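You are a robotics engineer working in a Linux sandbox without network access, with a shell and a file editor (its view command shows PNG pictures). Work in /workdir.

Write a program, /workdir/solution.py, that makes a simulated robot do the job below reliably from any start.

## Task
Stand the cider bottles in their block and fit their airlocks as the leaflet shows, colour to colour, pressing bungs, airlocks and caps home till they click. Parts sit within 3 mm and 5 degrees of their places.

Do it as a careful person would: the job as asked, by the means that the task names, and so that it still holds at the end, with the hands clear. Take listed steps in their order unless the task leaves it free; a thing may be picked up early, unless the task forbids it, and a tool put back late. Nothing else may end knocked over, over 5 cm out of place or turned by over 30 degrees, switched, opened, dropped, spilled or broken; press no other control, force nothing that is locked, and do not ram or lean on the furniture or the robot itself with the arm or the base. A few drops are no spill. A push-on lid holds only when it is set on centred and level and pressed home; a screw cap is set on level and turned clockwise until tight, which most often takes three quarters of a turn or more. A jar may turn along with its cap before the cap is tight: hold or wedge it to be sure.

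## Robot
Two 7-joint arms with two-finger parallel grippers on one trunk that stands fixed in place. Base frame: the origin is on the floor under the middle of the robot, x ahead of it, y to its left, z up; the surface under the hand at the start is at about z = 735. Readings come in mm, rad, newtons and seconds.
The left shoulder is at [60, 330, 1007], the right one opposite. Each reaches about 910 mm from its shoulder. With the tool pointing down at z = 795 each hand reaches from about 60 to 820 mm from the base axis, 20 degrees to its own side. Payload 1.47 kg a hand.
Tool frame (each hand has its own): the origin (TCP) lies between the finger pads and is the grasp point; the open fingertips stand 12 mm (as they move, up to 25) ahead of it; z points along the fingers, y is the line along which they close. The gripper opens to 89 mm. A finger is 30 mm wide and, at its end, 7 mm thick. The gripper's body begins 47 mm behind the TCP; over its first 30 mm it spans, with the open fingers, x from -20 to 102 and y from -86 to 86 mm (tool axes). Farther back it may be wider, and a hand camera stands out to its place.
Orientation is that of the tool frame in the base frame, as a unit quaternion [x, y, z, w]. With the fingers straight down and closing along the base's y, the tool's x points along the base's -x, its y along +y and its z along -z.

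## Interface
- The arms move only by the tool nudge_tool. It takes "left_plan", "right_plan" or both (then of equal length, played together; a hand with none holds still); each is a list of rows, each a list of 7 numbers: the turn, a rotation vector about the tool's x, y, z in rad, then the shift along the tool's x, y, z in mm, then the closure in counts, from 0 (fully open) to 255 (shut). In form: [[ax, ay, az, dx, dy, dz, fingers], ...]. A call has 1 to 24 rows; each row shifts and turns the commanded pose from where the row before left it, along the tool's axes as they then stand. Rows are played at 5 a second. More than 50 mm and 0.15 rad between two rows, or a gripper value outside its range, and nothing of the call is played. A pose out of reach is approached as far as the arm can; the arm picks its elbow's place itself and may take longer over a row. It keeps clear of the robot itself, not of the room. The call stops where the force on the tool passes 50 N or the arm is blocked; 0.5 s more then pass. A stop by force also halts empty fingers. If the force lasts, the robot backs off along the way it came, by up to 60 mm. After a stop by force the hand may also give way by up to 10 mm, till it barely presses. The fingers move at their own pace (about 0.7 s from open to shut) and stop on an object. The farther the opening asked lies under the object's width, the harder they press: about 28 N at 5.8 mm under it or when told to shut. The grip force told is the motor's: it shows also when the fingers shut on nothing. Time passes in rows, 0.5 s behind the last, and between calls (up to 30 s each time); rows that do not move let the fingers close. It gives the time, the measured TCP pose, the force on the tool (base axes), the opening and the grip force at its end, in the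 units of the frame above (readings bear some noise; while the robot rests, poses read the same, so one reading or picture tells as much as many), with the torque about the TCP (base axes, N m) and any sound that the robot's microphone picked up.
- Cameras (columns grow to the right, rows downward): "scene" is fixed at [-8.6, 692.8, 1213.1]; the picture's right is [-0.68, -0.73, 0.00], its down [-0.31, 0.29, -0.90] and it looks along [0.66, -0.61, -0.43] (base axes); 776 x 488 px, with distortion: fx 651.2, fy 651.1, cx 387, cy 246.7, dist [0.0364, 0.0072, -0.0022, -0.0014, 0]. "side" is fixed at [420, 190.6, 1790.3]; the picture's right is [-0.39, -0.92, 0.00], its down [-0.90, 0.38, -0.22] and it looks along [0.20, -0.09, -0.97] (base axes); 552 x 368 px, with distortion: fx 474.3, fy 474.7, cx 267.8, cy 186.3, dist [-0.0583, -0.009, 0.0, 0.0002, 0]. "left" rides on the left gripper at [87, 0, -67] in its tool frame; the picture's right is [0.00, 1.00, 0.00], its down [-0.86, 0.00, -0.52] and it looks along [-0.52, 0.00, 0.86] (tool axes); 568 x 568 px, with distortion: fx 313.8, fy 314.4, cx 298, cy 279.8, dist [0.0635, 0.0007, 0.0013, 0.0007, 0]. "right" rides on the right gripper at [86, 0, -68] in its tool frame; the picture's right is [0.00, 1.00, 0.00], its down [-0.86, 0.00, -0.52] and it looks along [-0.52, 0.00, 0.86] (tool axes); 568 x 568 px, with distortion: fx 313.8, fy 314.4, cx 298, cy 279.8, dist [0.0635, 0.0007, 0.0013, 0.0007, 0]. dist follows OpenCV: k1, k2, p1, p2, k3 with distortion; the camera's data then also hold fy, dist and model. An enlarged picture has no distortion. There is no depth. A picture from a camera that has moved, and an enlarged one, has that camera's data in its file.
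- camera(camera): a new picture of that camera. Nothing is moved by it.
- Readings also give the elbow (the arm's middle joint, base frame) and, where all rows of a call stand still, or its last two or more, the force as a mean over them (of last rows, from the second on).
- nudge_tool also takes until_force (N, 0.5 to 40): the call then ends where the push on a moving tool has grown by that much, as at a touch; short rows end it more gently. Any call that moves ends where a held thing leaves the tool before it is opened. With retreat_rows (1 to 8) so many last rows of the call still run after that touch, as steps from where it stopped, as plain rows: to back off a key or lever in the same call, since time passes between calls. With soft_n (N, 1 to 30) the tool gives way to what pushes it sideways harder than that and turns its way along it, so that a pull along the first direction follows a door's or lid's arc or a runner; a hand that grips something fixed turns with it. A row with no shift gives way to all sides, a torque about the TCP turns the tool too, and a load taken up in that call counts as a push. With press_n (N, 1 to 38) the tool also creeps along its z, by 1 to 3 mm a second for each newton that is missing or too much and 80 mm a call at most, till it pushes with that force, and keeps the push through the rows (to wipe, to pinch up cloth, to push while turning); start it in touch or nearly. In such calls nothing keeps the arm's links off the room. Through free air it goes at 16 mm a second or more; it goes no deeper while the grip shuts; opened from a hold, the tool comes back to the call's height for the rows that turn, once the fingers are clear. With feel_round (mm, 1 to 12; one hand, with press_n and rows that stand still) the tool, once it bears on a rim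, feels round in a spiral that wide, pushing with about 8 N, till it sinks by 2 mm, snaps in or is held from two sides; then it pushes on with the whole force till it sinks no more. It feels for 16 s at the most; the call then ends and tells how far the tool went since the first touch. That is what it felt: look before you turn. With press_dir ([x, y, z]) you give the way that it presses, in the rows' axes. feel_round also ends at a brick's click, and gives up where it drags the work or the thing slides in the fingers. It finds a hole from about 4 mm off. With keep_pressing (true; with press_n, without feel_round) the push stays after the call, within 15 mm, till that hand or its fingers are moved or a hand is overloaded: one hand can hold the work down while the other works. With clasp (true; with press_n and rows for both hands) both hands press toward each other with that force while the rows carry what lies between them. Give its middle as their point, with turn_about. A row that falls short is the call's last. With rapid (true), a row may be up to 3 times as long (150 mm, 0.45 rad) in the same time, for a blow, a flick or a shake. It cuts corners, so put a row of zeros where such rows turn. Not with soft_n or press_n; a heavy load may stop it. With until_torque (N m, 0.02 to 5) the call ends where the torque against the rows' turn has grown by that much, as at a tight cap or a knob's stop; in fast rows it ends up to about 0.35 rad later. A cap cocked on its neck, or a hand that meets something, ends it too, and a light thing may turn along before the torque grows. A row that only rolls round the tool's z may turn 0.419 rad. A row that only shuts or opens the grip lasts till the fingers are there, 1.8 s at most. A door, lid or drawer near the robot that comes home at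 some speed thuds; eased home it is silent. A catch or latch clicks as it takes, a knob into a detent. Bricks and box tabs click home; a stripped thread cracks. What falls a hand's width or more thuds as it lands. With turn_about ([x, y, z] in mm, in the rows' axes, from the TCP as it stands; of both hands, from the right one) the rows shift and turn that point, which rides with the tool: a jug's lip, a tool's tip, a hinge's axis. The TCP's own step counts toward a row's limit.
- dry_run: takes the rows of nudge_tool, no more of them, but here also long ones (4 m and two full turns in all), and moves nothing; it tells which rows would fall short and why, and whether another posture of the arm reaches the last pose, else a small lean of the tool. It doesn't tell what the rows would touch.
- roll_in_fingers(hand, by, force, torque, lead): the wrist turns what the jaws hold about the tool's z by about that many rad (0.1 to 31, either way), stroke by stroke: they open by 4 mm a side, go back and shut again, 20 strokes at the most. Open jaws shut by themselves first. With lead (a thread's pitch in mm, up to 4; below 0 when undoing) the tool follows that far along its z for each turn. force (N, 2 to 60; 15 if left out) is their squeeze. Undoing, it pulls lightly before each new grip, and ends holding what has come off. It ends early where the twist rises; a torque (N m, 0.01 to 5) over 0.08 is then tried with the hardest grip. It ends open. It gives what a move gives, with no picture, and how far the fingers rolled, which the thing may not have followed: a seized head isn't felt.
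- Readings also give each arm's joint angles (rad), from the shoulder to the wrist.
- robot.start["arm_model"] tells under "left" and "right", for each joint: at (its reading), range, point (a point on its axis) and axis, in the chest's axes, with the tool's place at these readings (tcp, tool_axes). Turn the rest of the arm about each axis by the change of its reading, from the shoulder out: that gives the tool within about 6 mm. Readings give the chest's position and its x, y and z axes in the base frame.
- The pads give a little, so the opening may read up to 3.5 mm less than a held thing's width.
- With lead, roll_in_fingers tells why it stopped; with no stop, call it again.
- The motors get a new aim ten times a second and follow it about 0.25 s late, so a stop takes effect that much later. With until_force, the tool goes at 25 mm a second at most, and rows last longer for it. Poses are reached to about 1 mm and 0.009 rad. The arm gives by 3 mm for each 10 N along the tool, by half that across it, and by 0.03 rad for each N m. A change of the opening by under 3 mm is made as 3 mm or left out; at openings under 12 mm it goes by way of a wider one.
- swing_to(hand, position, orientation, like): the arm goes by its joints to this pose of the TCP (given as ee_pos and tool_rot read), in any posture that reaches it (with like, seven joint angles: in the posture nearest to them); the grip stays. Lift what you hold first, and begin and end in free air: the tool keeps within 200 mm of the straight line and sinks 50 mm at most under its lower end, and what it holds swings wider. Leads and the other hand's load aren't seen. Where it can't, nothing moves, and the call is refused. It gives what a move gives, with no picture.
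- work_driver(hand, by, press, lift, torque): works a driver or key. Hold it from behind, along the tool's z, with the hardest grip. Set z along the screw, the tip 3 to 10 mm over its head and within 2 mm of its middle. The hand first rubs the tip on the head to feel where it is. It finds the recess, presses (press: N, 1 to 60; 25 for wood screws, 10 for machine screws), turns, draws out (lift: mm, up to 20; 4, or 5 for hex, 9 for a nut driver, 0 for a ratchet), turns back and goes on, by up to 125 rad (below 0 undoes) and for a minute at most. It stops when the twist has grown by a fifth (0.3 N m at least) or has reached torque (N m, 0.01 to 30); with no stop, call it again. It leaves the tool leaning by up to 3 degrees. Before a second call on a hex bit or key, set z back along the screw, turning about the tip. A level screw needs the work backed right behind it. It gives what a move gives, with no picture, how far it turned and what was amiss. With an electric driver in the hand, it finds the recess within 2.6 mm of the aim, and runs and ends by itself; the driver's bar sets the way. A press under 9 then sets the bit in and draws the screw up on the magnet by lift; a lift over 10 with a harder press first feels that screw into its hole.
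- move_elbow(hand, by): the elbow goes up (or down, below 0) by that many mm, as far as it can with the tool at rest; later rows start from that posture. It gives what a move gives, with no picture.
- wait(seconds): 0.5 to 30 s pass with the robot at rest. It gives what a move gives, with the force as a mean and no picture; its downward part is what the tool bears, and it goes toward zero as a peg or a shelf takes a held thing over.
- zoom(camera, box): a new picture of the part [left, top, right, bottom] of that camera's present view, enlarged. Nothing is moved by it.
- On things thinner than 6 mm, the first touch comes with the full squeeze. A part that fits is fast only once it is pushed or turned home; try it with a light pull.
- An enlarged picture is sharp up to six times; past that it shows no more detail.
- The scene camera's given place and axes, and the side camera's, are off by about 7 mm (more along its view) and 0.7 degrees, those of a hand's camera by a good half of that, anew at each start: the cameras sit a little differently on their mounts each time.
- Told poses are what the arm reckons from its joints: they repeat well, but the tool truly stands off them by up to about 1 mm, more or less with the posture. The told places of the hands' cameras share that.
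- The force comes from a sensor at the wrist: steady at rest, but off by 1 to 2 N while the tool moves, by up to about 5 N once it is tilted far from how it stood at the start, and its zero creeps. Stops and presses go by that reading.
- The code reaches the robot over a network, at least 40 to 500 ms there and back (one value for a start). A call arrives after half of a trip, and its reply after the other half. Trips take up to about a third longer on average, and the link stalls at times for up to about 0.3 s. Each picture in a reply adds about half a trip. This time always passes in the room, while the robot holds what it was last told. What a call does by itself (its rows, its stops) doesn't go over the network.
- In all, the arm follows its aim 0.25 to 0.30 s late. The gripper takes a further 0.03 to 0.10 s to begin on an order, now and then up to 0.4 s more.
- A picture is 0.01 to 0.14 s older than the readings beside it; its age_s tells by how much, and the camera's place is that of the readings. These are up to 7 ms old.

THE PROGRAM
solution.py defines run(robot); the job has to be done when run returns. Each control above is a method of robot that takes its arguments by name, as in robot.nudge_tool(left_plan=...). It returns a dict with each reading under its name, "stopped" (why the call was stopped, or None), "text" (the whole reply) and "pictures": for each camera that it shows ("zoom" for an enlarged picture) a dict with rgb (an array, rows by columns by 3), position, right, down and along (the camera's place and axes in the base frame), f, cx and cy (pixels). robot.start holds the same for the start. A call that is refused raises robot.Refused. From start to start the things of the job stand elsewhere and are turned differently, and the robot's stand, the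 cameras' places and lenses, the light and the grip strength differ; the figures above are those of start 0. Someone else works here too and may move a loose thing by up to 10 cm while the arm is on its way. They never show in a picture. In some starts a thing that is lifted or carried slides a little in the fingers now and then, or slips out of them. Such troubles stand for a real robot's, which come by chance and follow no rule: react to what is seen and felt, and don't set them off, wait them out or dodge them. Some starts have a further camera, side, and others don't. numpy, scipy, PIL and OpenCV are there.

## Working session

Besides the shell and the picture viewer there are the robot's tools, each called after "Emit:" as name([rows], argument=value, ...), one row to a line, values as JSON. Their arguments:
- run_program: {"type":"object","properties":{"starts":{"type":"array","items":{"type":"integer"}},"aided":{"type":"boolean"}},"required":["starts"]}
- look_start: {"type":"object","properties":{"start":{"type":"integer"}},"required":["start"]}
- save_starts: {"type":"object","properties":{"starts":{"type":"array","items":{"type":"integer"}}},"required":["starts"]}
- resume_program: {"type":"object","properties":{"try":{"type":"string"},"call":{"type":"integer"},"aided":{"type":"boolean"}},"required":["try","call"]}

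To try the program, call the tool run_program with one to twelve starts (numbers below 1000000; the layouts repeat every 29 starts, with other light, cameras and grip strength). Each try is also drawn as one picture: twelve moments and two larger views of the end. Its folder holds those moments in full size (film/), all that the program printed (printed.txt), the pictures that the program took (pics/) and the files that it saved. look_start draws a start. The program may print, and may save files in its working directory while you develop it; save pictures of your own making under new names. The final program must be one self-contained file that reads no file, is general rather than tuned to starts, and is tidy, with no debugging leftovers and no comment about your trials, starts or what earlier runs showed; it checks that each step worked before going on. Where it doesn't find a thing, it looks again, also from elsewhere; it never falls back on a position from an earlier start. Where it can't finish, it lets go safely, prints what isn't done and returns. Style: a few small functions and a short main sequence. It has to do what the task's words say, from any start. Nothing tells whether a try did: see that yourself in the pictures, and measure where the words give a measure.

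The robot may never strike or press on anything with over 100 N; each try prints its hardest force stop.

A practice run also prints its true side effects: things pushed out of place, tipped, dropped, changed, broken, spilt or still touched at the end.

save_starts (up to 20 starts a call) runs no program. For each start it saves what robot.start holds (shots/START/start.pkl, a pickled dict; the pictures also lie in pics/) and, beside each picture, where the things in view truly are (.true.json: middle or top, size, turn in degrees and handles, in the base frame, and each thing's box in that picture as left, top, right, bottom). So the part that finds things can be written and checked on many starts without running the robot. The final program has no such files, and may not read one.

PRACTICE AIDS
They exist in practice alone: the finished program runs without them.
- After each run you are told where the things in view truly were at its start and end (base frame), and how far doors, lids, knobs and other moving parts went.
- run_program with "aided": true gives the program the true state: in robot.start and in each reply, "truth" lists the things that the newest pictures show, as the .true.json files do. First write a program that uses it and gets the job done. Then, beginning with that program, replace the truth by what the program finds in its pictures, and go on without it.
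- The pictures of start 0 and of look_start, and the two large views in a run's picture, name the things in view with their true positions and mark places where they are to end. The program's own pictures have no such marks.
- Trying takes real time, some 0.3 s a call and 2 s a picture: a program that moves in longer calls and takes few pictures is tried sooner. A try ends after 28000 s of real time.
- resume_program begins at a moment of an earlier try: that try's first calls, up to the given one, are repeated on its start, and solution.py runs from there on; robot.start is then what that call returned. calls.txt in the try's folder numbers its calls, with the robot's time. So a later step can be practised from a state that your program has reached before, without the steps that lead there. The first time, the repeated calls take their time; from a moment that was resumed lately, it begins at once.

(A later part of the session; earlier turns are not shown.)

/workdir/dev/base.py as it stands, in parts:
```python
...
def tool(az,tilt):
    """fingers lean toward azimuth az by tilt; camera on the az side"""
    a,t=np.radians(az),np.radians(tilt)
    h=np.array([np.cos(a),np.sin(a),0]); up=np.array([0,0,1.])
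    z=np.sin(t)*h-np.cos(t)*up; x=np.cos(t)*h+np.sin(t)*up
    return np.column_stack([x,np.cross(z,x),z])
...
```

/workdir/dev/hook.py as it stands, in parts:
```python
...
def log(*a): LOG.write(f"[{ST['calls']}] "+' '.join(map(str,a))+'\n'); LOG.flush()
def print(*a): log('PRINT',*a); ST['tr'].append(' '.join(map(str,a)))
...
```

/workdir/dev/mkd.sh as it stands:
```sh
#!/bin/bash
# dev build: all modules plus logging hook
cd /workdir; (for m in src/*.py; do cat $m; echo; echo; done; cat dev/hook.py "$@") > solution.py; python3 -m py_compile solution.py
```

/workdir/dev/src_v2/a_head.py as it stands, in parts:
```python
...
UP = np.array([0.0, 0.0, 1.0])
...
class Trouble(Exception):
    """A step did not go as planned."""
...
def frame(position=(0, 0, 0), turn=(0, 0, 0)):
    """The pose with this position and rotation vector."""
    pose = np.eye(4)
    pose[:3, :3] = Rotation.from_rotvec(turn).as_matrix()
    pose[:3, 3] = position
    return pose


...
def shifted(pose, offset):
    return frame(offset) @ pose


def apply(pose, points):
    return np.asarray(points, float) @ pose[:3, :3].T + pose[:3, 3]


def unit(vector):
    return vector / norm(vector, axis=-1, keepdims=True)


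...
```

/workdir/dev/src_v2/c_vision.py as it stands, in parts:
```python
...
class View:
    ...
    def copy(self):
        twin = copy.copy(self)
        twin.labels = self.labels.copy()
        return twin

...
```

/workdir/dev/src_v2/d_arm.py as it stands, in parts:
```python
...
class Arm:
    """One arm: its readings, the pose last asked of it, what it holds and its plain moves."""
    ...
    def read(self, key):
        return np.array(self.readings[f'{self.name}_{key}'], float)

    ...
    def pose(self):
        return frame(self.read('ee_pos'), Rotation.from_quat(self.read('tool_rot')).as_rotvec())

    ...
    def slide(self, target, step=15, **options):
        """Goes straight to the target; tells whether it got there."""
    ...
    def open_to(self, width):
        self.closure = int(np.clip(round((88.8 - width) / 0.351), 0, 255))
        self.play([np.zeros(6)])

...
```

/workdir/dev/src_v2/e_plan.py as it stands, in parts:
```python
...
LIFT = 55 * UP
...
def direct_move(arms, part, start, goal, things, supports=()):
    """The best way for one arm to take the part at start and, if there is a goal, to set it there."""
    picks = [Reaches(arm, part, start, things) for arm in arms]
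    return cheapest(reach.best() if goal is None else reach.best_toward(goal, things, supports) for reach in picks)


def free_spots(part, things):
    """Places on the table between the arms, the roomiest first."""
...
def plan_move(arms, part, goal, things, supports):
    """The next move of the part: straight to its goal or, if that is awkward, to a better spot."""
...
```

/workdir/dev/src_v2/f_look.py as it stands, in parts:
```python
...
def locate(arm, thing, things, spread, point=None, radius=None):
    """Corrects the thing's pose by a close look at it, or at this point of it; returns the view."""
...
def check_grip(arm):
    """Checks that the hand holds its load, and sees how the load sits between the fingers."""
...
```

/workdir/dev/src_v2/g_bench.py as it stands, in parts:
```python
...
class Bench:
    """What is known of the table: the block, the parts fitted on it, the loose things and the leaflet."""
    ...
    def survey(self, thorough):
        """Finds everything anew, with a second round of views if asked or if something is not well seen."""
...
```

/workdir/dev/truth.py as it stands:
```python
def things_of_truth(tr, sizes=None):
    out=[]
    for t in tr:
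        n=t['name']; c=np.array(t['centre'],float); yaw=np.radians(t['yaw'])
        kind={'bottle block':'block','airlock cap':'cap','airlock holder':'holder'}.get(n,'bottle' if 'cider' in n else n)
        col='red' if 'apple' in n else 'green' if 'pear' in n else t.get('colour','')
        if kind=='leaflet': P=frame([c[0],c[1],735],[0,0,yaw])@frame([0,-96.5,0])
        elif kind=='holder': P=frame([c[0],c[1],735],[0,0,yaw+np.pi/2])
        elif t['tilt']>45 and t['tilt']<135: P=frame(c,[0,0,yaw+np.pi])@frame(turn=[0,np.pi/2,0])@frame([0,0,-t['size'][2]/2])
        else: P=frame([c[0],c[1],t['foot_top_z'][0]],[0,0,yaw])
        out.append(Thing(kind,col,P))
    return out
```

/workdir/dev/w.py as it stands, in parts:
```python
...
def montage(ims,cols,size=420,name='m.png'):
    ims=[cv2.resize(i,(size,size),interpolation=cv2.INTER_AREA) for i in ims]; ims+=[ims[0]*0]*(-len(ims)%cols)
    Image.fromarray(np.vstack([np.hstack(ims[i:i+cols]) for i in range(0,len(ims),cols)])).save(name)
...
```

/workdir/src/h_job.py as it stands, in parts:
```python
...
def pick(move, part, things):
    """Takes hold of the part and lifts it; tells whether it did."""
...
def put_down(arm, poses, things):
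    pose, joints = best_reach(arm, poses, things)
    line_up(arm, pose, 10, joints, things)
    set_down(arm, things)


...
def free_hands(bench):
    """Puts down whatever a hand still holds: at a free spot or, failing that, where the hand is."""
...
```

View /workdir/m.png

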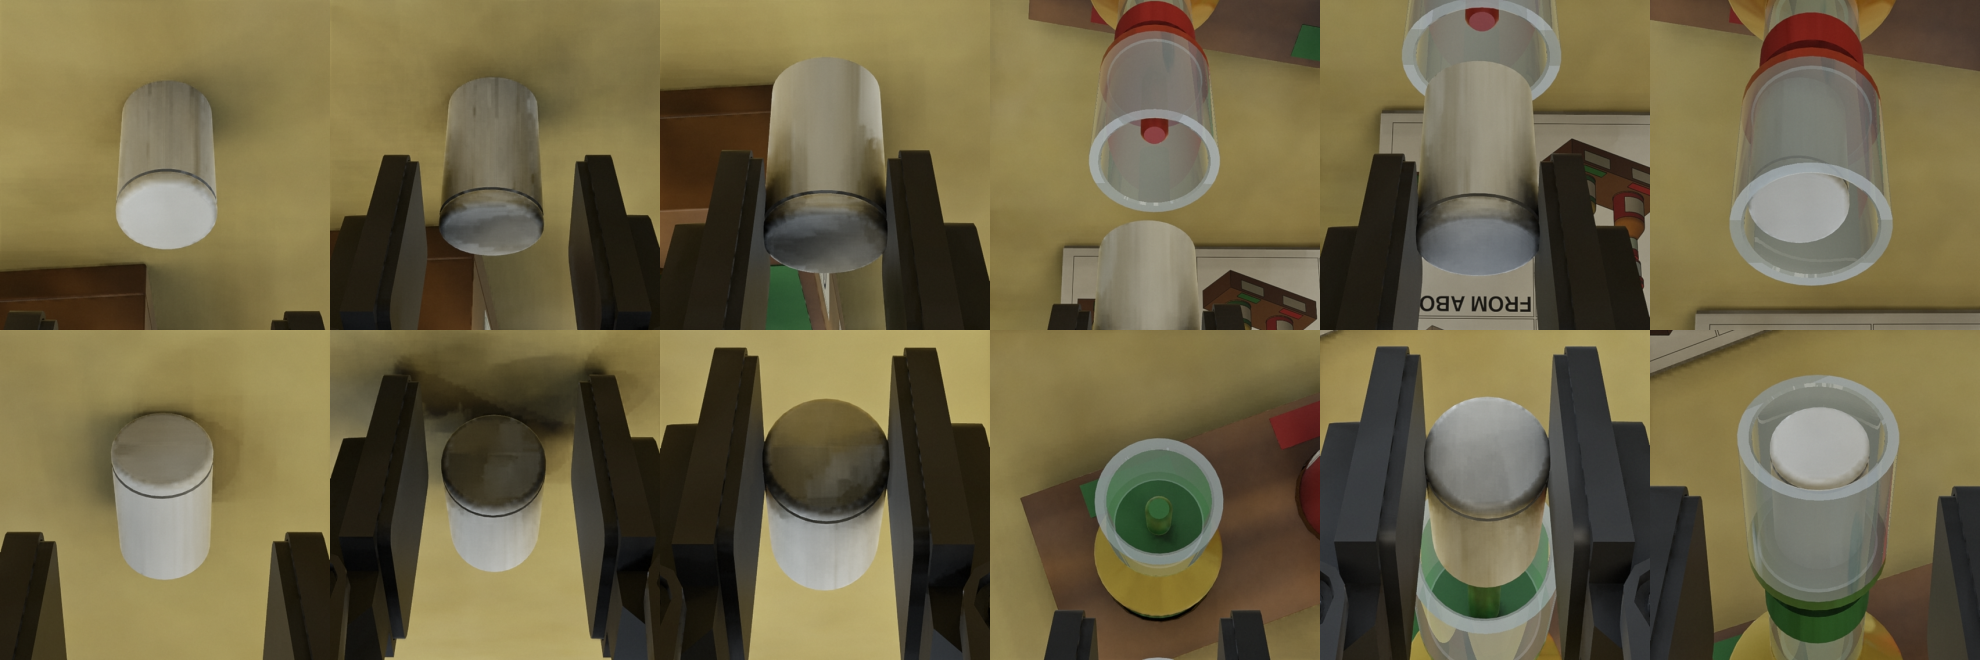

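```bash
cd /workdir; cat > dev/xr.py <<'E'
def stages(arm,*ws):
    for w in ws: arm.open_to(w)
def creep(arm,w,first,step):
    for k in range(8):
        c=w+first+k*step
        arm.open_to(c-3.3)
        if k and arm.width<w-1.5: break
        arm.open_to(c)
        ST['k']=(k,round(arm.width-w,1),float(arm.read('gripper_force')))
        if arm.width>w+.45: break
VAR={'A':lambda a,w:(stages(a,w-2.4,w+.8),ST.update(k=round(a.width-w,1))),
     'B':lambda a,w:(stages(a,w-3.1,w+.1),ST.update(k=round(a.width-w,1))),
     'C':lambda a,w:creep(a,w,-1.05,.351)}
def _run(robot):
    readings=dict(robot.start)
    left,right=Arm(robot,'left',readings),Arm(robot,'right',readings); left.other,right.other=right,left
    bench=Bench([left,right]); bench.survey(False); things=bench.things
    mv=[(direct_move(bench.arms,p,p.pose,None,things),p) for p in bench.others if p.kind=='float']
    move,part=min(mv,key=lambda m:m[0].cost); arm=move.arm
    pick(move,part,things); home=part.pose.copy(); home=move.tool@inv(move.grasp); R=arm.pose[:3,:3]; y=unit(R[:,1]*[1,1,0]); B=np.array([np.cross(y,UP),y])
    res={k:[] for k in VAR}
    for i in range(NREP):
        k=list(VAR)[i%len(VAR)]
        arm.slide(shifted(move.tool,21*UP)); check_grip(arm); held=arm.load_pose; w=arm.width
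        VAR[k](arm,w); arm.open_to(w+4.2); arm.load=None
        part.pose=home.copy(); part.pose[:2,3]=apply(held,17.5*UP)[:2]
        was=part.pose
        locate(arm,part,[],(2,2,.3,0,0,0)); d=B@(part.pose-was)[:3,3]
        res[k].append(d); log('REL',k,w,ST['k'],d)
        arm.open_to(32); arm.slide(part.pose@move.grasp,step=8); arm.open_to(0); arm.load,arm.grasp=part,move.grasp
        if i%10==9: pickle.dump(res,open('res.pk','wb'))
    for k,v in res.items(): v=np.array(v); ST['tr'].append(f'{k} mean{v.mean(0)} sd {v.std(0)[0]:.2f} {v.std(0)[1]:.2f} max{np.abs(v-v.mean(0)).max(0)}')
NREP=45
def note(tag,arm): pass
E
dev/mkd.sh dev/xr.py
sed -i "s/out.append(f\"{os.path.basename(j)\[:3\]} {col\[0\]}/out.append(f\"{os.path.basename(j)[:3]} {col[0]} t{np.degrees(np.arctan2(v.pose[2,1],-v.pose[2,2]))+31:.0f}/" dev/fo.py; for r in 021 024 026 030 035; do echo $r; done | xargs -P2 -I{} sh -c 'OMP_NUM_THREADS=1 python3 dev/fo.py {} > /tmp/fo_{}.txt'; python3 - <<'E'
import re,glob,numpy as np,collections
D=collections.defaultdict(list)
for f in glob.glob('/tmp/fo_*.txt'):
    for l in open(f):
        seen=set()
        for m in re.finditer(r'(\d+) ([rg]) t(-?\d+) sh\S+ x(\S+) y(\S+)',l):
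            if m[2] in seen: continue
            seen.add(m[2]); D[int(round(int(m[3])/15)*15)].append((float(m[4]),float(m[5]) if '021' not in f else np.nan))
for k in sorted(D): v=np.array(D[k]); print(k,len(v),'x',v[:,0].mean().round(2),v[:,0].std().round(2),np.abs(v[:,0]).max(),'y',np.nanstd(v[:,1]).round(2))
E
```

```text
-15 2 x -1.0 1.6 2.6 y 0.55
15 3 x 0.03 0.7 0.9 y 0.0
30 4 x 0.48 0.33 1.0 y 0.68
45 25 x 0.22 0.65 1.7 y 0.82
60 44 x 0.13 0.59 1.5 y 0.56
75 15 x -0.19 0.65 1.6 y 1.04
90 9 x -0.3 0.55 1.1 y 0.47
```

Emit:
run_program(starts=[1041,1032], aided=true)

```text
start 1041: the program ran to its end; ended at 193 s after 103 calls; force stops 0; side effects: none; picture: runs/036_start1041/film.png
truly, at the start (base frame, mm): bottle block middle [593.0, -41.0, 758.0], turned 80.0 degrees; apple cider bottle middle [620.0, 464.0, 810.0], turned -155.0 degrees; float middle [375.0, 274.0, 752.0], turned 30.0 degrees; pear cider bottle middle [851.0, -242.0, 810.0], turned -9.0 degrees; float middle [688.0, 115.0, 752.0], turned 70.0 degrees; bung middle [620.0, 279.0, 750.0], turned 25.0 degrees; airlock middle [774.0, 261.0, 753.0], turned -161.0 degrees; airlock cap middle [706.0, 457.0, 741.0], turned 134.0 degrees; bung middle [393.0, -227.0, 750.0], turned 123.0 degrees; airlock middle [520.0, -342.0, 753.0], turned -66.0 degrees; airlock cap middle [473.0, -50.0, 741.0], turned 13.0 degrees; airlock holder middle [644.0, 340.0, 748.0], turned -90.0 degrees; airlock holder middle [644.0, -260.0, 748.0], turned -90.0 degrees
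truly, at the end (base frame, mm): bottle block middle [593.0, -41.0, 758.0], turned 80.0 degrees; apple cider bottle middle [620.0, 464.0, 810.0], turned -155.0 degrees; float middle [361.0, 278.0, 746.0], turned 70.0 degrees; pear cider bottle middle [851.0, -242.0, 810.0], turned -9.0 degrees; float middle [688.0, 115.0, 752.0], turned 70.0 degrees; bung middle [620.0, 279.0, 750.0], turned 25.0 degrees; airlock middle [774.0, 261.0, 753.0], turned -161.0 degrees; airlock cap middle [706.0, 457.0, 741.0], turned 134.0 degrees; bung middle [393.0, -227.0, 750.0], turned 123.0 degrees; airlock middle [520.0, -342.0, 753.0], turned -66.0 degrees; airlock cap middle [473.0, -50.0, 741.0], turned 13.0 degrees; airlock holder middle [644.0, 340.0, 748.0], turned -90.0 degrees
CRASH   ~~~~~~^^^^^^^^^^^^^^^^^^^^^^^^^^^^
  File "solution.py", line 1805, in g
    try: return f(arm,*a,**k)
                ~^^^^^^^^^^^^
  File "solution.py", line 1193, in locate
    raise Trouble(f'the {thing} is not where it was expected')
<run_path>.Trouble: the float is not where it was expected

calls 103

start 1032: the program ran to its end; ended at 249 s after 216 calls; force stops 0; side effects: none; picture: runs/036_start1032/film.png
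truly, at the start (base frame, mm): bottle block middle [658.0, 65.0, 758.0], turned 175.0 degrees; apple cider bottle middle [474.0, 83.0, 810.0], turned -50.0 degrees; float middle [431.0, 211.0, 752.0], turned 147.0 degrees; pear cider bottle middle [509.0, -193.0, 810.0], turned -69.0 degrees; float middle [771.0, -252.0, 752.0], turned 4.0 degrees; bung middle [774.0, 229.0, 750.0], turned -86.0 degrees; airlock middle [716.0, 207.0, 753.0], turned -104.0 degrees; airlock cap middle [630.0, 387.0, 741.0], turned 18.0 degrees; bung middle [643.0, -88.0, 750.0], turned -128.0 degrees; airlock middle [691.0, -188.0, 753.0], turned -37.0 degrees; airlock cap middle [580.0, -104.0, 741.0], turned 171.0 degrees; airlock holder middle [644.0, 290.0, 748.0], turned -90.0 degrees
truly, at the end (base frame, mm): bottle block middle [658.0, 65.0, 758.0], turned 175.0 degrees; apple cider bottle middle [474.0, 83.0, 810.0], turned -50.0 degrees; float middle [415.0, 215.0, 746.0], turned 65.0 degrees; pear cider bottle middle [509.0, -193.0, 810.0], turned -69.0 degrees; float middle [771.0, -252.0, 752.0], turned 4.0 degrees; bung middle [774.0, 229.0, 750.0], turned -86.0 degrees; airlock middle [716.0, 207.0, 753.0], turned -104.0 degrees; airlock cap middle [630.0, 387.0, 741.0], turned 18.0 degrees; bung middle [643.0, -88.0, 750.0], turned -128.0 degrees; airlock middle [691.0, -188.0, 753.0], turned -37.0 degrees; airlock cap middle [580.0, -104.0, 741.0], turned 171.0 degrees; airlock holder middle [644.0, 290.0, 748.0], turned -90.0 degrees
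CRASH   ~~~~~~^^^^^^^^^^^^^^^^^^^^^^^^^^^^
  File "solution.py", line 1805, in g
    try: return f(arm,*a,**k)
                ~^^^^^^^^^^^^
  File "solution.py", line 1193, in locate
    raise Trouble(f'the {thing} is not where it was expected')
<run_path>.Trouble: the float is not where it was expected

calls 216
```

```bash
cd /workdir; grep -h "REL\|== pick" runs/036_*/log.txt
```

```text
[32] == pick float [430.9 209.2 752.7] right cost 0.2 phi -0 
[48] REL A 22.8 1.2 [0.6 4.4]
[57] REL B 22.8 0.3 [ 0.  -0.1]
[67] REL C 22.8 (0, -0.9, 0.0) [0.2 0. ]
[76] REL A 22.8 1.2 [-0.3 -0.4]
[85] REL B 22.5 0.3 [-0.6 -0.7]
[95] REL C 21.9 (0, -0.3, 0.1) [-0.4 -0.2]
[104] REL A 21.9 1.8 [-1.5 -1.3]
[113] REL B 21.9 0.6 [-0.5  0.7]
[123] REL C 21.9 (0, -0.3, 0.1) [-0.6 -0.1]
[132] REL A 21.9 1.8 [0.1 3.3]
[141] REL B 22.5 0.3 [-0.4  0.2]
[151] REL C 21.9 (0, -0.3, 0.1) [-0.4  0.2]
[160] REL A 21.9 1.8 [0.2 0.1]
[169] REL B 21.9 0.6 [-1.1  0. ]
[179] REL C 21.9 (0, -0.3, 0.0) [0.1 0.2]
[188] REL A 21.9 1.8 [-0.2  1.8]
[197] REL B 21.9 0.6 [-0.3 -0.5]
[207] REL C 21.9 (0, -0.3, 0.2) [-0.2 -0. ]
[51] == pick float [374.6 274.6 752.7] right cost 0.2 phi -0 
[66] REL A 22.8 1.2 [-2.7 -4.1]
[75] REL B 22.8 0.8 [-0.6 -0.1]
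[85] REL C 22.4 (0, -0.8, 0.0) [-0.5  0. ]
[94] REL A 21.9 1.7 [ 0.  -0.1]
```

```bash
cd /workdir; python3 - <<'E'
s=open('dev/xr.py').read()
a=s.index('def creep'); b=s.index('def _run')
s=s[:a]+'''def creep(arm,w,first,step):
    tr=[]
    for k in range(10):
        c=w+first+k*step
        arm.open_to(c-3.3); arm.open_to(c)
        tr.append((round(c,1),arm.width,float(arm.read('gripper_force'))))
        if arm.read('gripper_force')<1.5: break
    ST['k']=tr
VAR={'D':lambda a,w:creep(a,w,-2.4,.351),'E':lambda a,w:creep(a,w,-2.1,.702),'F':lambda a,w:creep(a,w,-.7,1)}
'''+s[b:]
s=s.replace('NREP=45','NREP=30').replace("arm.open_to(32); arm.slide","arm.open_to(33); arm.slide")
open('dev/xr.py','w').write(s)
E
dev/mkd.sh dev/xr.py
```

```text
(no output)
```

Emit:
run_program(starts=[1041,1036,1033,2], aided=true)

```text
start 1041: the program ran to its end; ended at 134 s after 58 calls; force stops 0; side effects: none; picture: runs/037_start1041/film.png
truly, at the start (base frame, mm): bottle block middle [593.0, -41.0, 758.0], turned 80.0 degrees; apple cider bottle middle [620.0, 464.0, 810.0], turned -155.0 degrees; float middle [375.0, 274.0, 752.0], turned 30.0 degrees; pear cider bottle middle [851.0, -242.0, 810.0], turned -9.0 degrees; float middle [688.0, 115.0, 752.0], turned 70.0 degrees; bung middle [620.0, 279.0, 750.0], turned 25.0 degrees; airlock middle [774.0, 261.0, 753.0], turned -161.0 degrees; airlock cap middle [706.0, 457.0, 741.0], turned 134.0 degrees; bung middle [393.0, -227.0, 750.0], turned 123.0 degrees; airlock middle [520.0, -342.0, 753.0], turned -66.0 degrees; airlock cap middle [473.0, -50.0, 741.0], turned 13.0 degrees; airlock holder middle [644.0, 340.0, 748.0], turned -90.0 degrees; airlock holder middle [644.0,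 -260.0, 748.0], turned -90.0 degrees
truly, at the end (base frame, mm): bottle block middle [593.0, -41.0, 758.0], turned 80.0 degrees; apple cider bottle middle [620.0, 464.0, 810.0], turned -155.0 degrees; float middle [299.0, 271.0, 752.0], turned 31.0 degrees; pear cider bottle middle [851.0, -242.0, 810.0], turned -9.0 degrees; float middle [688.0, 115.0, 752.0], turned 70.0 degrees; bung middle [620.0, 279.0, 750.0], turned 25.0 degrees; airlock middle [774.0, 261.0, 753.0], turned -161.0 degrees; airlock cap middle [706.0, 457.0, 741.0], turned 134.0 degrees; bung middle [393.0, -227.0, 750.0], turned 123.0 degrees; airlock middle [520.0, -342.0, 753.0], turned -66.0 degrees; airlock cap middle [473.0, -50.0, 741.0], turned 13.0 degrees; airlock holder middle [644.0, 340.0, 748.0], turned -90.0 degrees
CRASH ^^^^^^^^^^^^^^^^^^^^^^^^^^^^^^^^^^^^
  File "solution.py", line 1805, in g
    try: return f(arm,*a,**k)
                ~^^^^^^^^^^^^
  File "solution.py", line 1193, in locate
    raise Trouble(f'the {thing} is not where it was expected')
<run_path>.Trouble: the float is not where it was expected

calls 58

start 1036: the program ran to its end; ended at 112 s after 85 calls; force stops 0; side effects: none; picture: runs/037_start1036/film.png
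truly, at the start (base frame, mm): bottle block middle [648.0, 86.0, 758.0], turned -95.0 degrees; apple cider bottle middle [685.0, 283.0, 810.0], turned -74.0 degrees; float middle [552.0, 47.0, 752.0], turned 51.0 degrees; pear cider bottle middle [735.0, -107.0, 810.0], turned -51.0 degrees; float middle [660.0, -69.0, 752.0], turned -146.0 degrees; bung middle [746.0, 379.0, 750.0], turned 115.0 degrees; airlock middle [688.0, 458.0, 753.0], turned 9.0 degrees; airlock cap middle [577.0, 299.0, 741.0], turned -41.0 degrees; bung middle [766.0, 90.0, 750.0], turned -4.0 degrees; airlock middle [479.0, -2.0, 753.0], turned -70.0 degrees; airlock cap middle [486.0, 169.0, 741.0], turned -34.0 degrees; airlock holder middle [644.0, -210.0, 748.0], turned -90.0 degrees; airlock holder middle [644.0, 390.0, 748.0], turned -90.0 degrees
truly, at the end (base frame, mm): bottle block middle [648.0, 86.0, 758.0], turned -95.0 degrees; apple cider bottle middle [685.0, 283.0, 810.0], turned -74.0 degrees; float middle [556.0, 27.0, 746.0], turned -8.0 degrees; pear cider bottle middle [735.0, -107.0, 810.0], turned -51.0 degrees; float middle [660.0, -69.0, 752.0], turned -146.0 degrees; bung middle [746.0, 379.0, 750.0], turned 115.0 degrees; airlock middle [688.0, 458.0, 753.0], turned 9.0 degrees; airlock cap middle [577.0, 299.0, 741.0], turned -41.0 degrees; bung middle [766.0, 90.0, 750.0], turned -4.0 degrees; airlock middle [479.0, -2.0, 753.0], turned -70.0 degrees; airlock cap middle [486.0, 169.0, 741.0], turned -34.0 degrees; airlock holder middle [644.0, -210.0, 748.0], turned -90.0 degrees; airlock holder middle [644.0, 390.0, 748.0], turned -90.0 degrees; leaflet middle [939.0, 64.0, 868.0], turned -86.0 degrees
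CRASH   ~~~~~~^^^^^^^^^^^^^^^^^^^^^^^^^^^^
  File "solution.py", line 1805, in g
    try: return f(arm,*a,**k)
                ~^^^^^^^^^^^^
  File "solution.py", line 1193, in locate
    raise Trouble(f'the {thing} is not where it was expected')
<run_path>.Trouble: the float is not where it was expected

calls 85

start 1033: the program ran to its end; ended at 215 s after 142 calls; force stops 0; side effects: none; picture: runs/037_start1033/film.png
truly, at the start (base frame, mm): bottle block middle [725.0, 95.0, 758.0], turned 5.0 degrees; apple cider bottle middle [834.0, -85.0, 810.0], turned 75.0 degrees; float middle [520.0, 113.0, 752.0], turned 101.0 degrees; pear cider bottle middle [650.0, -33.0, 810.0], turned -144.0 degrees; float middle [573.0, -329.0, 752.0], turned 37.0 degrees; bung middle [708.0, 213.0, 750.0], turned 150.0 degrees; airlock middle [443.0, 128.0, 753.0], turned 123.0 degrees; airlock cap middle [564.0, 351.0, 741.0], turned -69.0 degrees; bung middle [791.0, -234.0, 750.0], turned -164.0 degrees; airlock middle [680.0, -218.0, 753.0], turned 150.0 degrees; airlock cap middle [591.0, -179.0, 741.0], turned 69.0 degrees; airlock holder middle [694.0, 290.0, 748.0], turned -90.0 degrees
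truly, at the end (base frame, mm): bottle block middle [725.0, 95.0, 758.0], turned 5.0 degrees; apple cider bottle middle [834.0, -85.0, 810.0], turned 75.0 degrees; float middle [520.0, 113.0, 752.0], turned 101.0 degrees; pear cider bottle middle [650.0, -33.0, 810.0], turned -144.0 degrees; float middle [580.0, -327.0, 746.0], turned 57.0 degrees; bung middle [708.0, 213.0, 750.0], turned 150.0 degrees; airlock middle [443.0, 128.0, 753.0], turned 123.0 degrees; airlock cap middle [564.0, 351.0, 741.0], turned -69.0 degrees; bung middle [791.0, -234.0, 750.0], turned -164.0 degrees; airlock middle [680.0, -218.0, 753.0], turned 150.0 degrees; airlock cap middle [591.0, -179.0, 741.0], turned 69.0 degrees; airlock holder middle [694.0, -310.0, 748.0], turned -90.0 degrees
CRASH   ~~~~~~^^^^^^^^^^^^^^^^^^^^^^^^^^^^
  File "solution.py", line 1805, in g
    try: return f(arm,*a,**k)
                ~^^^^^^^^^^^^
  File "solution.py", line 1193, in locate
    raise Trouble(f'the {thing} is not where it was expected')
<run_path>.Trouble: the float is not where it was expected

calls 142

start 2: the program ran to its end; ended at 459 s after 379 calls; force stops 0; side effects: none; picture: runs/037_start2/film.png
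truly, at the start (base frame, mm): bottle block middle [675.0, 71.0, 758.0], turned 12.0 degrees; apple cider bottle middle [646.0, 233.0, 810.0], turned 62.0 degrees; float middle [496.0, 231.0, 752.0], turned -71.0 degrees; pear cider bottle middle [516.0, -133.0, 810.0], turned 3.0 degrees; float middle [740.0, -187.0, 752.0], turned 35.0 degrees; bung middle [411.0, 108.0, 750.0], turned 1.0 degrees; airlock middle [434.0, 302.0, 753.0], turned -106.0 degrees; airlock cap middle [660.0, 495.0, 741.0], turned -118.0 degrees; bung middle [512.0, -224.0, 750.0], turned -126.0 degrees; airlock middle [510.0, 95.0, 753.0], turned 86.0 degrees; airlock cap middle [847.0, -301.0, 741.0], turned 64.0 degrees; airlock holder middle [644.0, -210.0, 748.0], turned -90.0 degrees; airlock holder middle [644.0, 390.0, 748.0], turned -90.0 degrees
truly, at the end (base frame, mm): bottle block middle [675.0, 71.0, 758.0], turned 12.0 degrees; apple cider bottle middle [646.0, 233.0, 810.0], turned 62.0 degrees; float middle [520.0, 246.0, 746.0], turned -57.0 degrees; pear cider bottle middle [516.0, -133.0, 810.0], turned 3.0 degrees; float middle [740.0, -187.0, 752.0], turned 35.0 degrees; bung middle [411.0, 108.0, 750.0], turned 1.0 degrees; airlock middle [434.0, 302.0, 753.0], turned -106.0 degrees; airlock cap middle [660.0, 495.0, 741.0], turned -118.0 degrees; bung middle [512.0, -224.0, 750.0], turned -126.0 degrees; airlock middle [510.0, 95.0, 753.0], turned 86.0 degrees; airlock cap middle [847.0, -301.0, 741.0], turned 64.0 degrees; airlock holder middle [644.0, 390.0, 748.0], turned -90.0 degrees
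CRASH   ~~~~~~^^^^^^^^^^^^^^^^^^^^^^^^^^^^
  File "solution.py", line 1805, in g
    try: return f(arm,*a,**k)
                ~^^^^^^^^^^^^
  File "solution.py", line 1193, in locate
    raise Trouble(f'the {thing} is not where it was expected')
<run_path>.Trouble: the float is not where it was expected

calls 379
```

```bash
cd /workdir; grep -h "REL\|== pick" runs/037_*/log.txt | cut -c1-170; for s in 1041 1036 1033 2; do grep -v "^ \|Traceback" runs/037_start$s/log.txt | tail -4 | cut -c1-150; done; python3 - <<'E'
exec(open('/workdir/dev/w.py').read())
ims=[]
for d in sorted(glob.glob('runs/037_*')):
    fs=sorted(glob.glob(d+'/pics/*_zoom.png'),key=lambda f:int(os.path.basename(f)[:3]))
    ims+=[np.array(Image.open(f))[...,:3] for f in fs[-3:]]
montage(ims,6,300)
E
```

```text
[51] == pick float [ 576.  -327.6  752.7] right cost 0.3 phi -0 
[72] REL D 22.0 [(19.6, 22.0, 17.1), (20.0, 22.0, 16.2), (20.3, 22.0, 3.5), (20.7, 21.7, 0.0)] [-0.3  0.1]
[83] REL E 22.0 [(19.9, 22.0, 15.7), (20.6, 21.7, 0.0)] [-0.3  0.1]
[92] REL F 22.0 [(21.3, 21.7, 0.0)] [-0.3  0.1]
[107] REL D 22.0 [(19.6, 22.0, 16.7), (20.0, 22.0, 16.1), (20.3, 22.0, 15.6), (20.7, 21.7, 0.0)] [-0.5 -0.1]
[118] REL E 22.0 [(19.9, 22.0, 17.6), (20.6, 21.7, 0.2)] [-0.6  2.8]
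[127] REL F 22.0 [(21.3, 21.7, 0.1)] [-0.5  0.2]
[31] == pick float [553.3  46.1 752.7] right cost 0.5 phi -0 
[52] REL D 22.9 [(20.5, 22.9, 16.7), (20.9, 22.9, 16.4), (21.2, 22.9, 15.5), (21.6, 22.0, 0.1)] [-0.2 -0.3]
[63] REL E 22.9 [(20.8, 22.9, 16.0), (21.5, 22.0, 0.1)] [-0.6 -0.1]
[72] REL F 22.9 [(22.2, 23.2, 0.0)] [-0.7 -1. ]
[51] == pick float [375.1 274.6 752.7] right cost 0.2 phi -0 
[32] == pick float [496.9 231.6 752.7] left cost 0.3 phi -0 
[53] REL D 22.9 [(20.5, 22.9, 17.1), (20.9, 22.9, 16.2), (21.2, 22.0, 0.0)] [ 0.4 -0. ]
[64] REL E 22.9 [(20.8, 22.9, 15.9), (21.5, 22.0, 0.0)] [0.4 0.1]
[73] REL F 22.3 [(21.6, 22.9, 0.2)] [-0.4  0.1]
[88] REL D 22.0 [(19.6, 22.0, 16.9), (20.0, 22.0, 16.1), (20.3, 22.0, 15.3), (20.7, 21.6, 0.1)] [-0.4  0. ]
[99] REL E 22.0 [(19.9, 22.0, 16.1), (20.6, 21.6, 0.1)] [0.2 0.1]
[108] REL F 22.0 [(21.3, 22.3, 0.0)] [0.2 0.1]
[123] REL D 22.0 [(19.6, 22.0, 17.4), (20.0, 22.0, 17.0), (20.3, 22.0, 16.1), (20.7, 21.6, 0.1)] [-3.2  1.1]
[134] REL E 22.0 [(19.9, 22.0, 16.3), (20.6, 21.6, 0.0)] [0.4 0.1]
[143] REL F 22.0 [(21.3, 21.6, 0.1)] [-0.4  0.2]
[158] REL D 22.0 [(19.6, 22.0, 17.2), (20.0, 22.0, 16.0), (20.3, 22.0, 3.8), (20.7, 21.6, 0.0)] [-0.4 -0.2]
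[169] REL E 22.0 [(19.9, 22.0, 15.9), (20.6, 21.6, 0.0)] [ 0.4 -0.1]
[178] REL F 22.0 [(21.3, 21.6, 0.0)] [0.2 0.2]
[193] REL D 22.0 [(19.6, 22.0, 17.0), (20.0, 22.0, 16.3), (20.3, 22.0, 3.9), (20.7, 21.6, 0.1)] [ 0.3 -0. ]
[204] REL E 22.0 [(19.9, 22.0, 16.4), (20.6, 21.6, 0.2)] [-0.8 -2.1]
[213] REL F 22.0 [(21.3, 21.6, 0.2)] [ 0.2 -0.6]
[228] REL D 22.0 [(19.6, 22.0, 17.4), (20.0, 22.0, 16.1), (20.3, 22.0, 15.0), (20.7, 21.6, 0.1)] [-0.3 -0. ]
[239] REL E 22.0 [(19.9, 22.0, 17.8), (20.6, 21.6, 0.1)] [ 0.1 -0.2]
[248] REL F 22.0 [(21.3, 21.6, 0.0)] [-0.5 -3.3]
[263] REL D 22.0 [(19.6, 22.0, 17.3), (20.0, 22.0, 17.7), (20.3, 22.0, 15.9), (20.7, 21.6, 0.0)] [-0.4 -0.2]
[274] REL E 22.0 [(19.9, 22.0, 17.4), (20.6, 21.6, 0.1)] [ 0.7 -4.3]
[283] REL F 22.0 [(21.3, 21.6, 0.0)] [ 1.5 -2. ]
[298] REL D 22.0 [(19.6, 22.0, 17.3), (20.0, 22.0, 16.3), (20.3, 22.0, 3.7), (20.7, 21.6, 0.1)] [ 0.4 -0.1]
[309] REL E 22.0 [(19.9, 22.0, 16.6), (20.6, 21.6, 0.1)] [ 0.3 -0.1]
[318] REL F 22.0 [(21.3, 21.6, 0.2)] [0.1 0.1]
[333] REL D 22.0 [(19.6, 22.0, 17.4), (20.0, 22.0, 16.3), (20.3, 22.0, 15.3), (20.7, 21.6, 0.0)] [0.3 0. ]
[344] REL E 22.0 [(19.9, 22.0, 16.2), (20.6, 21.6, 0.1)] [-0.5 -0.3]
[353] REL F 22.0 [(21.3, 21.6, 0.1)] [ 0.4 -0.1]
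[368] REL D 22.0 [(19.6, 22.0, 17.5), (20.0, 22.0, 16.5), (20.3, 22.0, 15.5), (20.7, 21.6, 0.0)] [0.3 0. ]
[51] == pick float [375.1 274.6 752.7] right cost 0.2 phi -0 
<run_path>.Trouble: the float is not where it was expected

[58] cpu 47 wall 215
[72] REL F 22.9 [(22.2, 23.2, 0.0)] [-0.7 -1. ]
<run_path>.Trouble: the float is not where it was expected

[85] cpu 23 wall 190
[127] REL F 22.0 [(21.3, 21.7, 0.1)] [-0.5  0.2]
<run_path>.Trouble: the float is not where it was expected

[142] cpu 66 wall 387
[368] REL D 22.0 [(19.6, 22.0, 17.5), (20.0, 22.0, 16.5), (20.3, 22.0, 15.5), (20.7, 21.6, 0.0)] [0.3 0. ]
<run_path>.Trouble: the float is not where it was expected

[379] cpu 33 wall 782
```

View /workdir/m.png

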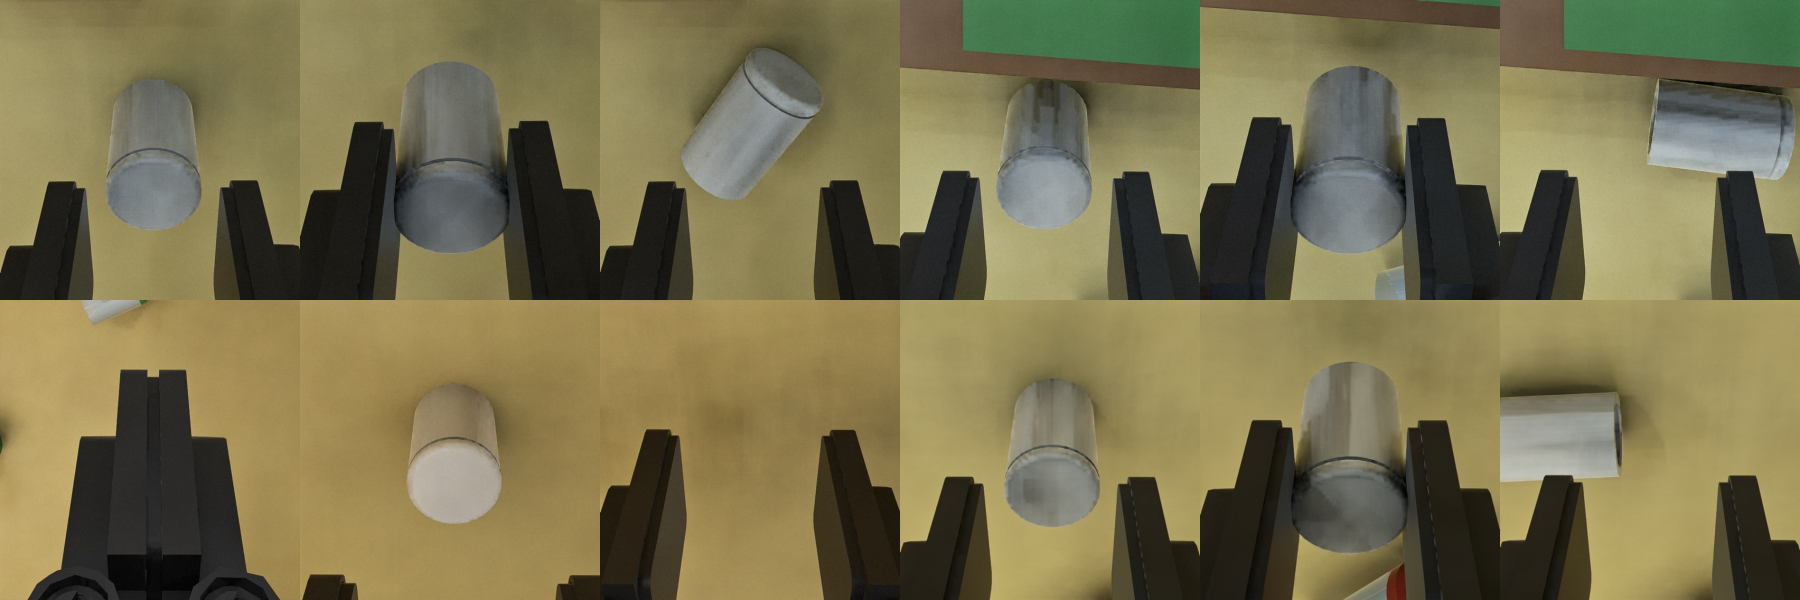

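```bash
cd /workdir; cat > dev/xr.py <<'E'
VAR={'A':(-2.4,.8),'B':(-3.1,.1),'F':(-3.9,-.7),'C':(-4.3,-1.1),'H':(-5,-1.8,1.4)}
def upright(bench):
    for _ in range(5):
        free_hands(bench); bench.survey(False); things=bench.things
        fl=[p for p in bench.others if p.kind=='float']
        mv=[(direct_move(bench.arms,p,p.pose,None,things),p) for p in fl if p.pose[2,2]>.9]
        mv=[m for m in mv if m[0].cost<1.6]
        try:
            if mv:
                move,part=min(mv,key=lambda m:m[0].cost)
                if pick(move,part,things): return move,part
            else:
                part=min(fl,key=lambda p:direct_move(bench.arms,p,p.pose,None,things).cost)
                goal=frame(next(free_spots(part,things)))
                for _ in range(3):
                    move=plan_move(bench.arms,part,goal,things,())
                    if pick(move,part,things):
                        put_down(move.arm,[goal if move.spot is None else move.spot],things)
                        if move.spot is None: break
        except Trouble as e: log('T',e)
    raise Trouble('none')
def _run(robot):
    readings=dict(robot.start)
    left,right=Arm(robot,'left',readings),Arm(robot,'right',readings); left.other,right.other=right,left
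    bench=Bench([left,right]); res={k:[] for k in VAR}; move=None
    for i in range(NREP):
        if time.time()-ST['w0']>1300: break
        if move is None:
            move,part=upright(bench); arm=move.arm
            home=move.tool@inv(move.grasp); R=arm.pose[:3,:3]; y=unit(R[:,1]*[1,1,0]); B=np.array([np.cross(y,UP),y])
        k=list(VAR)[i%len(VAR)]
        arm.slide(shifted(move.tool,21*UP)); held=arm.load_pose; w=arm.width
        for d in VAR[k]: arm.open_to(w+d)
        arm.open_to(33); arm.load=None
        part.pose=home.copy(); part.pose[:2,3]=apply(held,17.5*UP)[:2]
        was=part.pose
        try: locate(arm,part,[],(2,2,.3,0,0,0)); d=B@(part.pose-was)[:3,3]
        except Trouble:
            log('REL',k,w,99,99); arm.slide(shifted(arm.aim,LIFT)); move=None; continue
        log('REL',k,w,*d.round(2))
        arm.slide(part.pose@move.grasp,step=12); arm.open_to(0); arm.load,arm.grasp=part,move.grasp
NREP=80
def note(tag,arm): pass
E
dev/mkd.sh dev/xr.py
```

```text
(no output)
```

Emit:
run_program(starts=[2,1032,1036,1042], aided=true)

```text
start 2: the program ran to its end; ended at 791 s after 469 calls; force stops 0; side effects: cider apple float is still touched; picture: runs/038_start2/film.png
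truly, at the start (base frame, mm): bottle block middle [675.0, 71.0, 758.0], turned 12.0 degrees; apple cider bottle middle [646.0, 233.0, 810.0], turned 62.0 degrees; float middle [496.0, 231.0, 752.0], turned -71.0 degrees; pear cider bottle middle [516.0, -133.0, 810.0], turned 3.0 degrees; float middle [740.0, -187.0, 752.0], turned 35.0 degrees; bung middle [411.0, 108.0, 750.0], turned 1.0 degrees; airlock middle [434.0, 302.0, 753.0], turned -106.0 degrees; airlock cap middle [660.0, 495.0, 741.0], turned -118.0 degrees; bung middle [512.0, -224.0, 750.0], turned -126.0 degrees; airlock middle [510.0, 95.0, 753.0], turned 86.0 degrees; airlock cap middle [847.0, -301.0, 741.0], turned 64.0 degrees; airlock holder middle [644.0, -210.0, 748.0], turned -90.0 degrees; airlock holder middle [644.0, 390.0, 748.0], turned -90.0 degrees
truly, at the end (base frame, mm): bottle block middle [675.0, 71.0, 758.0], turned 12.0 degrees; apple cider bottle middle [646.0, 233.0, 810.0], turned 62.0 degrees; float middle [420.0, 0.0, 753.0], turned -137.0 degrees; pear cider bottle middle [516.0, -133.0, 810.0], turned 3.0 degrees; float middle [741.0, -158.0, 746.0], turned -1.0 degrees; bung middle [411.0, 108.0, 750.0], turned 1.0 degrees; airlock middle [434.0, 302.0, 753.0], turned -106.0 degrees; airlock cap middle [660.0, 495.0, 741.0], turned -118.0 degrees; bung middle [512.0, -224.0, 750.0], turned -126.0 degrees; airlock middle [510.0, 95.0, 753.0], turned 86.0 degrees; airlock cap middle [847.0, -301.0, 741.0], turned 64.0 degrees; airlock holder middle [644.0, -210.0, 748.0], turned -90.0 degrees
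calls 469

start 1032: the program ran to its end; ended at 795 s after 464 calls; force stops 0; side effects: cider apple float is still touched; picture: runs/038_start1032/film.png
truly, at the start (base frame, mm): bottle block middle [658.0, 65.0, 758.0], turned 175.0 degrees; apple cider bottle middle [474.0, 83.0, 810.0], turned -50.0 degrees; float middle [431.0, 211.0, 752.0], turned 147.0 degrees; pear cider bottle middle [509.0, -193.0, 810.0], turned -69.0 degrees; float middle [771.0, -252.0, 752.0], turned 4.0 degrees; bung middle [774.0, 229.0, 750.0], turned -86.0 degrees; airlock middle [716.0, 207.0, 753.0], turned -104.0 degrees; airlock cap middle [630.0, 387.0, 741.0], turned 18.0 degrees; bung middle [643.0, -88.0, 750.0], turned -128.0 degrees; airlock middle [691.0, -188.0, 753.0], turned -37.0 degrees; airlock cap middle [580.0, -104.0, 741.0], turned 171.0 degrees; airlock holder middle [644.0, 290.0, 748.0], turned -90.0 degrees
truly, at the end (base frame, mm): bottle block middle [658.0, 65.0, 758.0], turned 175.0 degrees; apple cider bottle middle [474.0, 83.0, 810.0], turned -50.0 degrees; float middle [465.0, -69.0, 753.0], turned 170.0 degrees; pear cider bottle middle [509.0, -193.0, 810.0], turned -69.0 degrees; float middle [800.0, -242.0, 746.0], turned -62.0 degrees; bung middle [774.0, 229.0, 750.0], turned -86.0 degrees; airlock middle [716.0, 207.0, 753.0], turned -104.0 degrees; airlock cap middle [630.0, 387.0, 741.0], turned 18.0 degrees; bung middle [643.0, -88.0, 750.0], turned -128.0 degrees; airlock middle [691.0, -188.0, 753.0], turned -37.0 degrees; airlock cap middle [580.0, -104.0, 741.0], turned 171.0 degrees; airlock holder middle [644.0, -310.0, 748.0], turned -90.0 degrees; airlock holder middle [644.0, 290.0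, 748.0], turned -90.0 degrees
calls 464

start 1036: the program ran to its end; ended at 948 s after 529 calls; force stops 0; side effects: none; picture: runs/038_start1036/film.png
truly, at the start (base frame, mm): bottle block middle [648.0, 86.0, 758.0], turned -95.0 degrees; apple cider bottle middle [685.0, 283.0, 810.0], turned -74.0 degrees; float middle [552.0, 47.0, 752.0], turned 51.0 degrees; pear cider bottle middle [735.0, -107.0, 810.0], turned -51.0 degrees; float middle [660.0, -69.0, 752.0], turned -146.0 degrees; bung middle [746.0, 379.0, 750.0], turned 115.0 degrees; airlock middle [688.0, 458.0, 753.0], turned 9.0 degrees; airlock cap middle [577.0, 299.0, 741.0], turned -41.0 degrees; bung middle [766.0, 90.0, 750.0], turned -4.0 degrees; airlock middle [479.0, -2.0, 753.0], turned -70.0 degrees; airlock cap middle [486.0, 169.0, 741.0], turned -34.0 degrees; airlock holder middle [644.0, -210.0, 748.0], turned -90.0 degrees; airlock holder middle [644.0, 390.0, 748.0], turned -90.0 degrees
truly, at the end (base frame, mm): bottle block middle [648.0, 86.0, 758.0], turned -95.0 degrees; apple cider bottle middle [685.0, 283.0, 810.0], turned -74.0 degrees; float middle [379.0, 58.0, 746.0], turned 9.0 degrees; pear cider bottle middle [735.0, -107.0, 810.0], turned -51.0 degrees; float middle [660.0, -64.0, 746.0], turned -90.0 degrees; bung middle [746.0, 379.0, 750.0], turned 115.0 degrees; airlock middle [688.0, 458.0, 753.0], turned 9.0 degrees; airlock cap middle [577.0, 299.0, 741.0], turned -41.0 degrees; bung middle [766.0, 90.0, 750.0], turned -4.0 degrees; airlock middle [479.0, -2.0, 753.0], turned -70.0 degrees; airlock cap middle [486.0, 169.0, 741.0], turned -34.0 degrees; airlock holder middle [644.0, -210.0, 748.0], turned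 -90.0 degrees
calls 529

start 1042: the program ran to its end; ended at 850 s after 593 calls; force stops 0; side effects: cider apple float is still touched; picture: runs/038_start1042/film.png
truly, at the start (base frame, mm): bottle block middle [546.0, 156.0, 758.0], turned 160.0 degrees; apple cider bottle middle [714.0, -9.0, 810.0], turned -22.0 degrees; float middle [604.0, 280.0, 752.0], turned 82.0 degrees; pear cider bottle middle [535.0, 11.0, 810.0], turned 114.0 degrees; float middle [742.0, 181.0, 752.0], turned 97.0 degrees; bung middle [703.0, 301.0, 750.0], turned 162.0 degrees; airlock middle [501.0, 307.0, 753.0], turned -109.0 degrees; airlock cap middle [825.0, 477.0, 741.0], turned 52.0 degrees; bung middle [697.0, -269.0, 750.0], turned 125.0 degrees; airlock middle [431.0, -135.0, 753.0], turned 165.0 degrees; airlock cap middle [756.0, -197.0, 741.0], turned -75.0 degrees; airlock holder middle [528.0, -155.0, 748.0], turned -105.0 degrees; airlock holder middle [644.0, 390.0, 748.0], turned -90.0 degrees
truly, at the end (base frame, mm): bottle block middle [546.0, 156.0, 758.0], turned 160.0 degrees; apple cider bottle middle [714.0, -9.0, 810.0], turned -22.0 degrees; float middle [402.0, -22.0, 753.0], turned 148.0 degrees; pear cider bottle middle [535.0, 11.0, 810.0], turned 114.0 degrees; float middle [756.0, 169.0, 746.0], turned 38.0 degrees; bung middle [703.0, 301.0, 750.0], turned 162.0 degrees; airlock middle [501.0, 307.0, 753.0], turned -109.0 degrees; airlock cap middle [825.0, 477.0, 741.0], turned 52.0 degrees; bung middle [697.0, -269.0, 750.0], turned 125.0 degrees; airlock middle [431.0, -135.0, 753.0], turned 165.0 degrees; airlock cap middle [756.0, -197.0, 741.0], turned -75.0 degrees; airlock holder middle [528.0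, -155.0, 748.0], turned -105.0 degrees
calls 593
```

```bash
cd /workdir; cat > dev/rs.py <<'E'
import sys,glob,collections,numpy as np
D=collections.defaultdict(list)
for f in sorted(glob.glob(f'runs/{sys.argv[1]}_*/log.txt')):
    for l in open(f):
        p=l.split()
        if len(p)>1 and p[1]=='REL': D[p[2]].append([float(p[4]),float(p[5])])
for k,v in D.items():
    v=np.array(v); y=np.abs(v[:,1]); print(k,len(v),'median',np.median(y).round(2),'>1:',(y>1).sum(),'>2:',(y>2).sum(),'tipped',(y>90).sum(),'x>1.5',((np.abs(v[:,0])>1.5)&(y<90)).sum())
E
python3 dev/rs.py 038
```

```text
A 22 median 0.76 >1: 10 >2: 5 tipped 1 x>1.5 3
B 21 median 1.07 >1: 12 >2: 7 tipped 4 x>1.5 1
F 21 median 0.93 >1: 9 >2: 4 tipped 1 x>1.5 4
C 21 median 0.82 >1: 10 >2: 6 tipped 4 x>1.5 1
H 19 median 0.92 >1: 9 >2: 6 tipped 5 x>1.5 2
```

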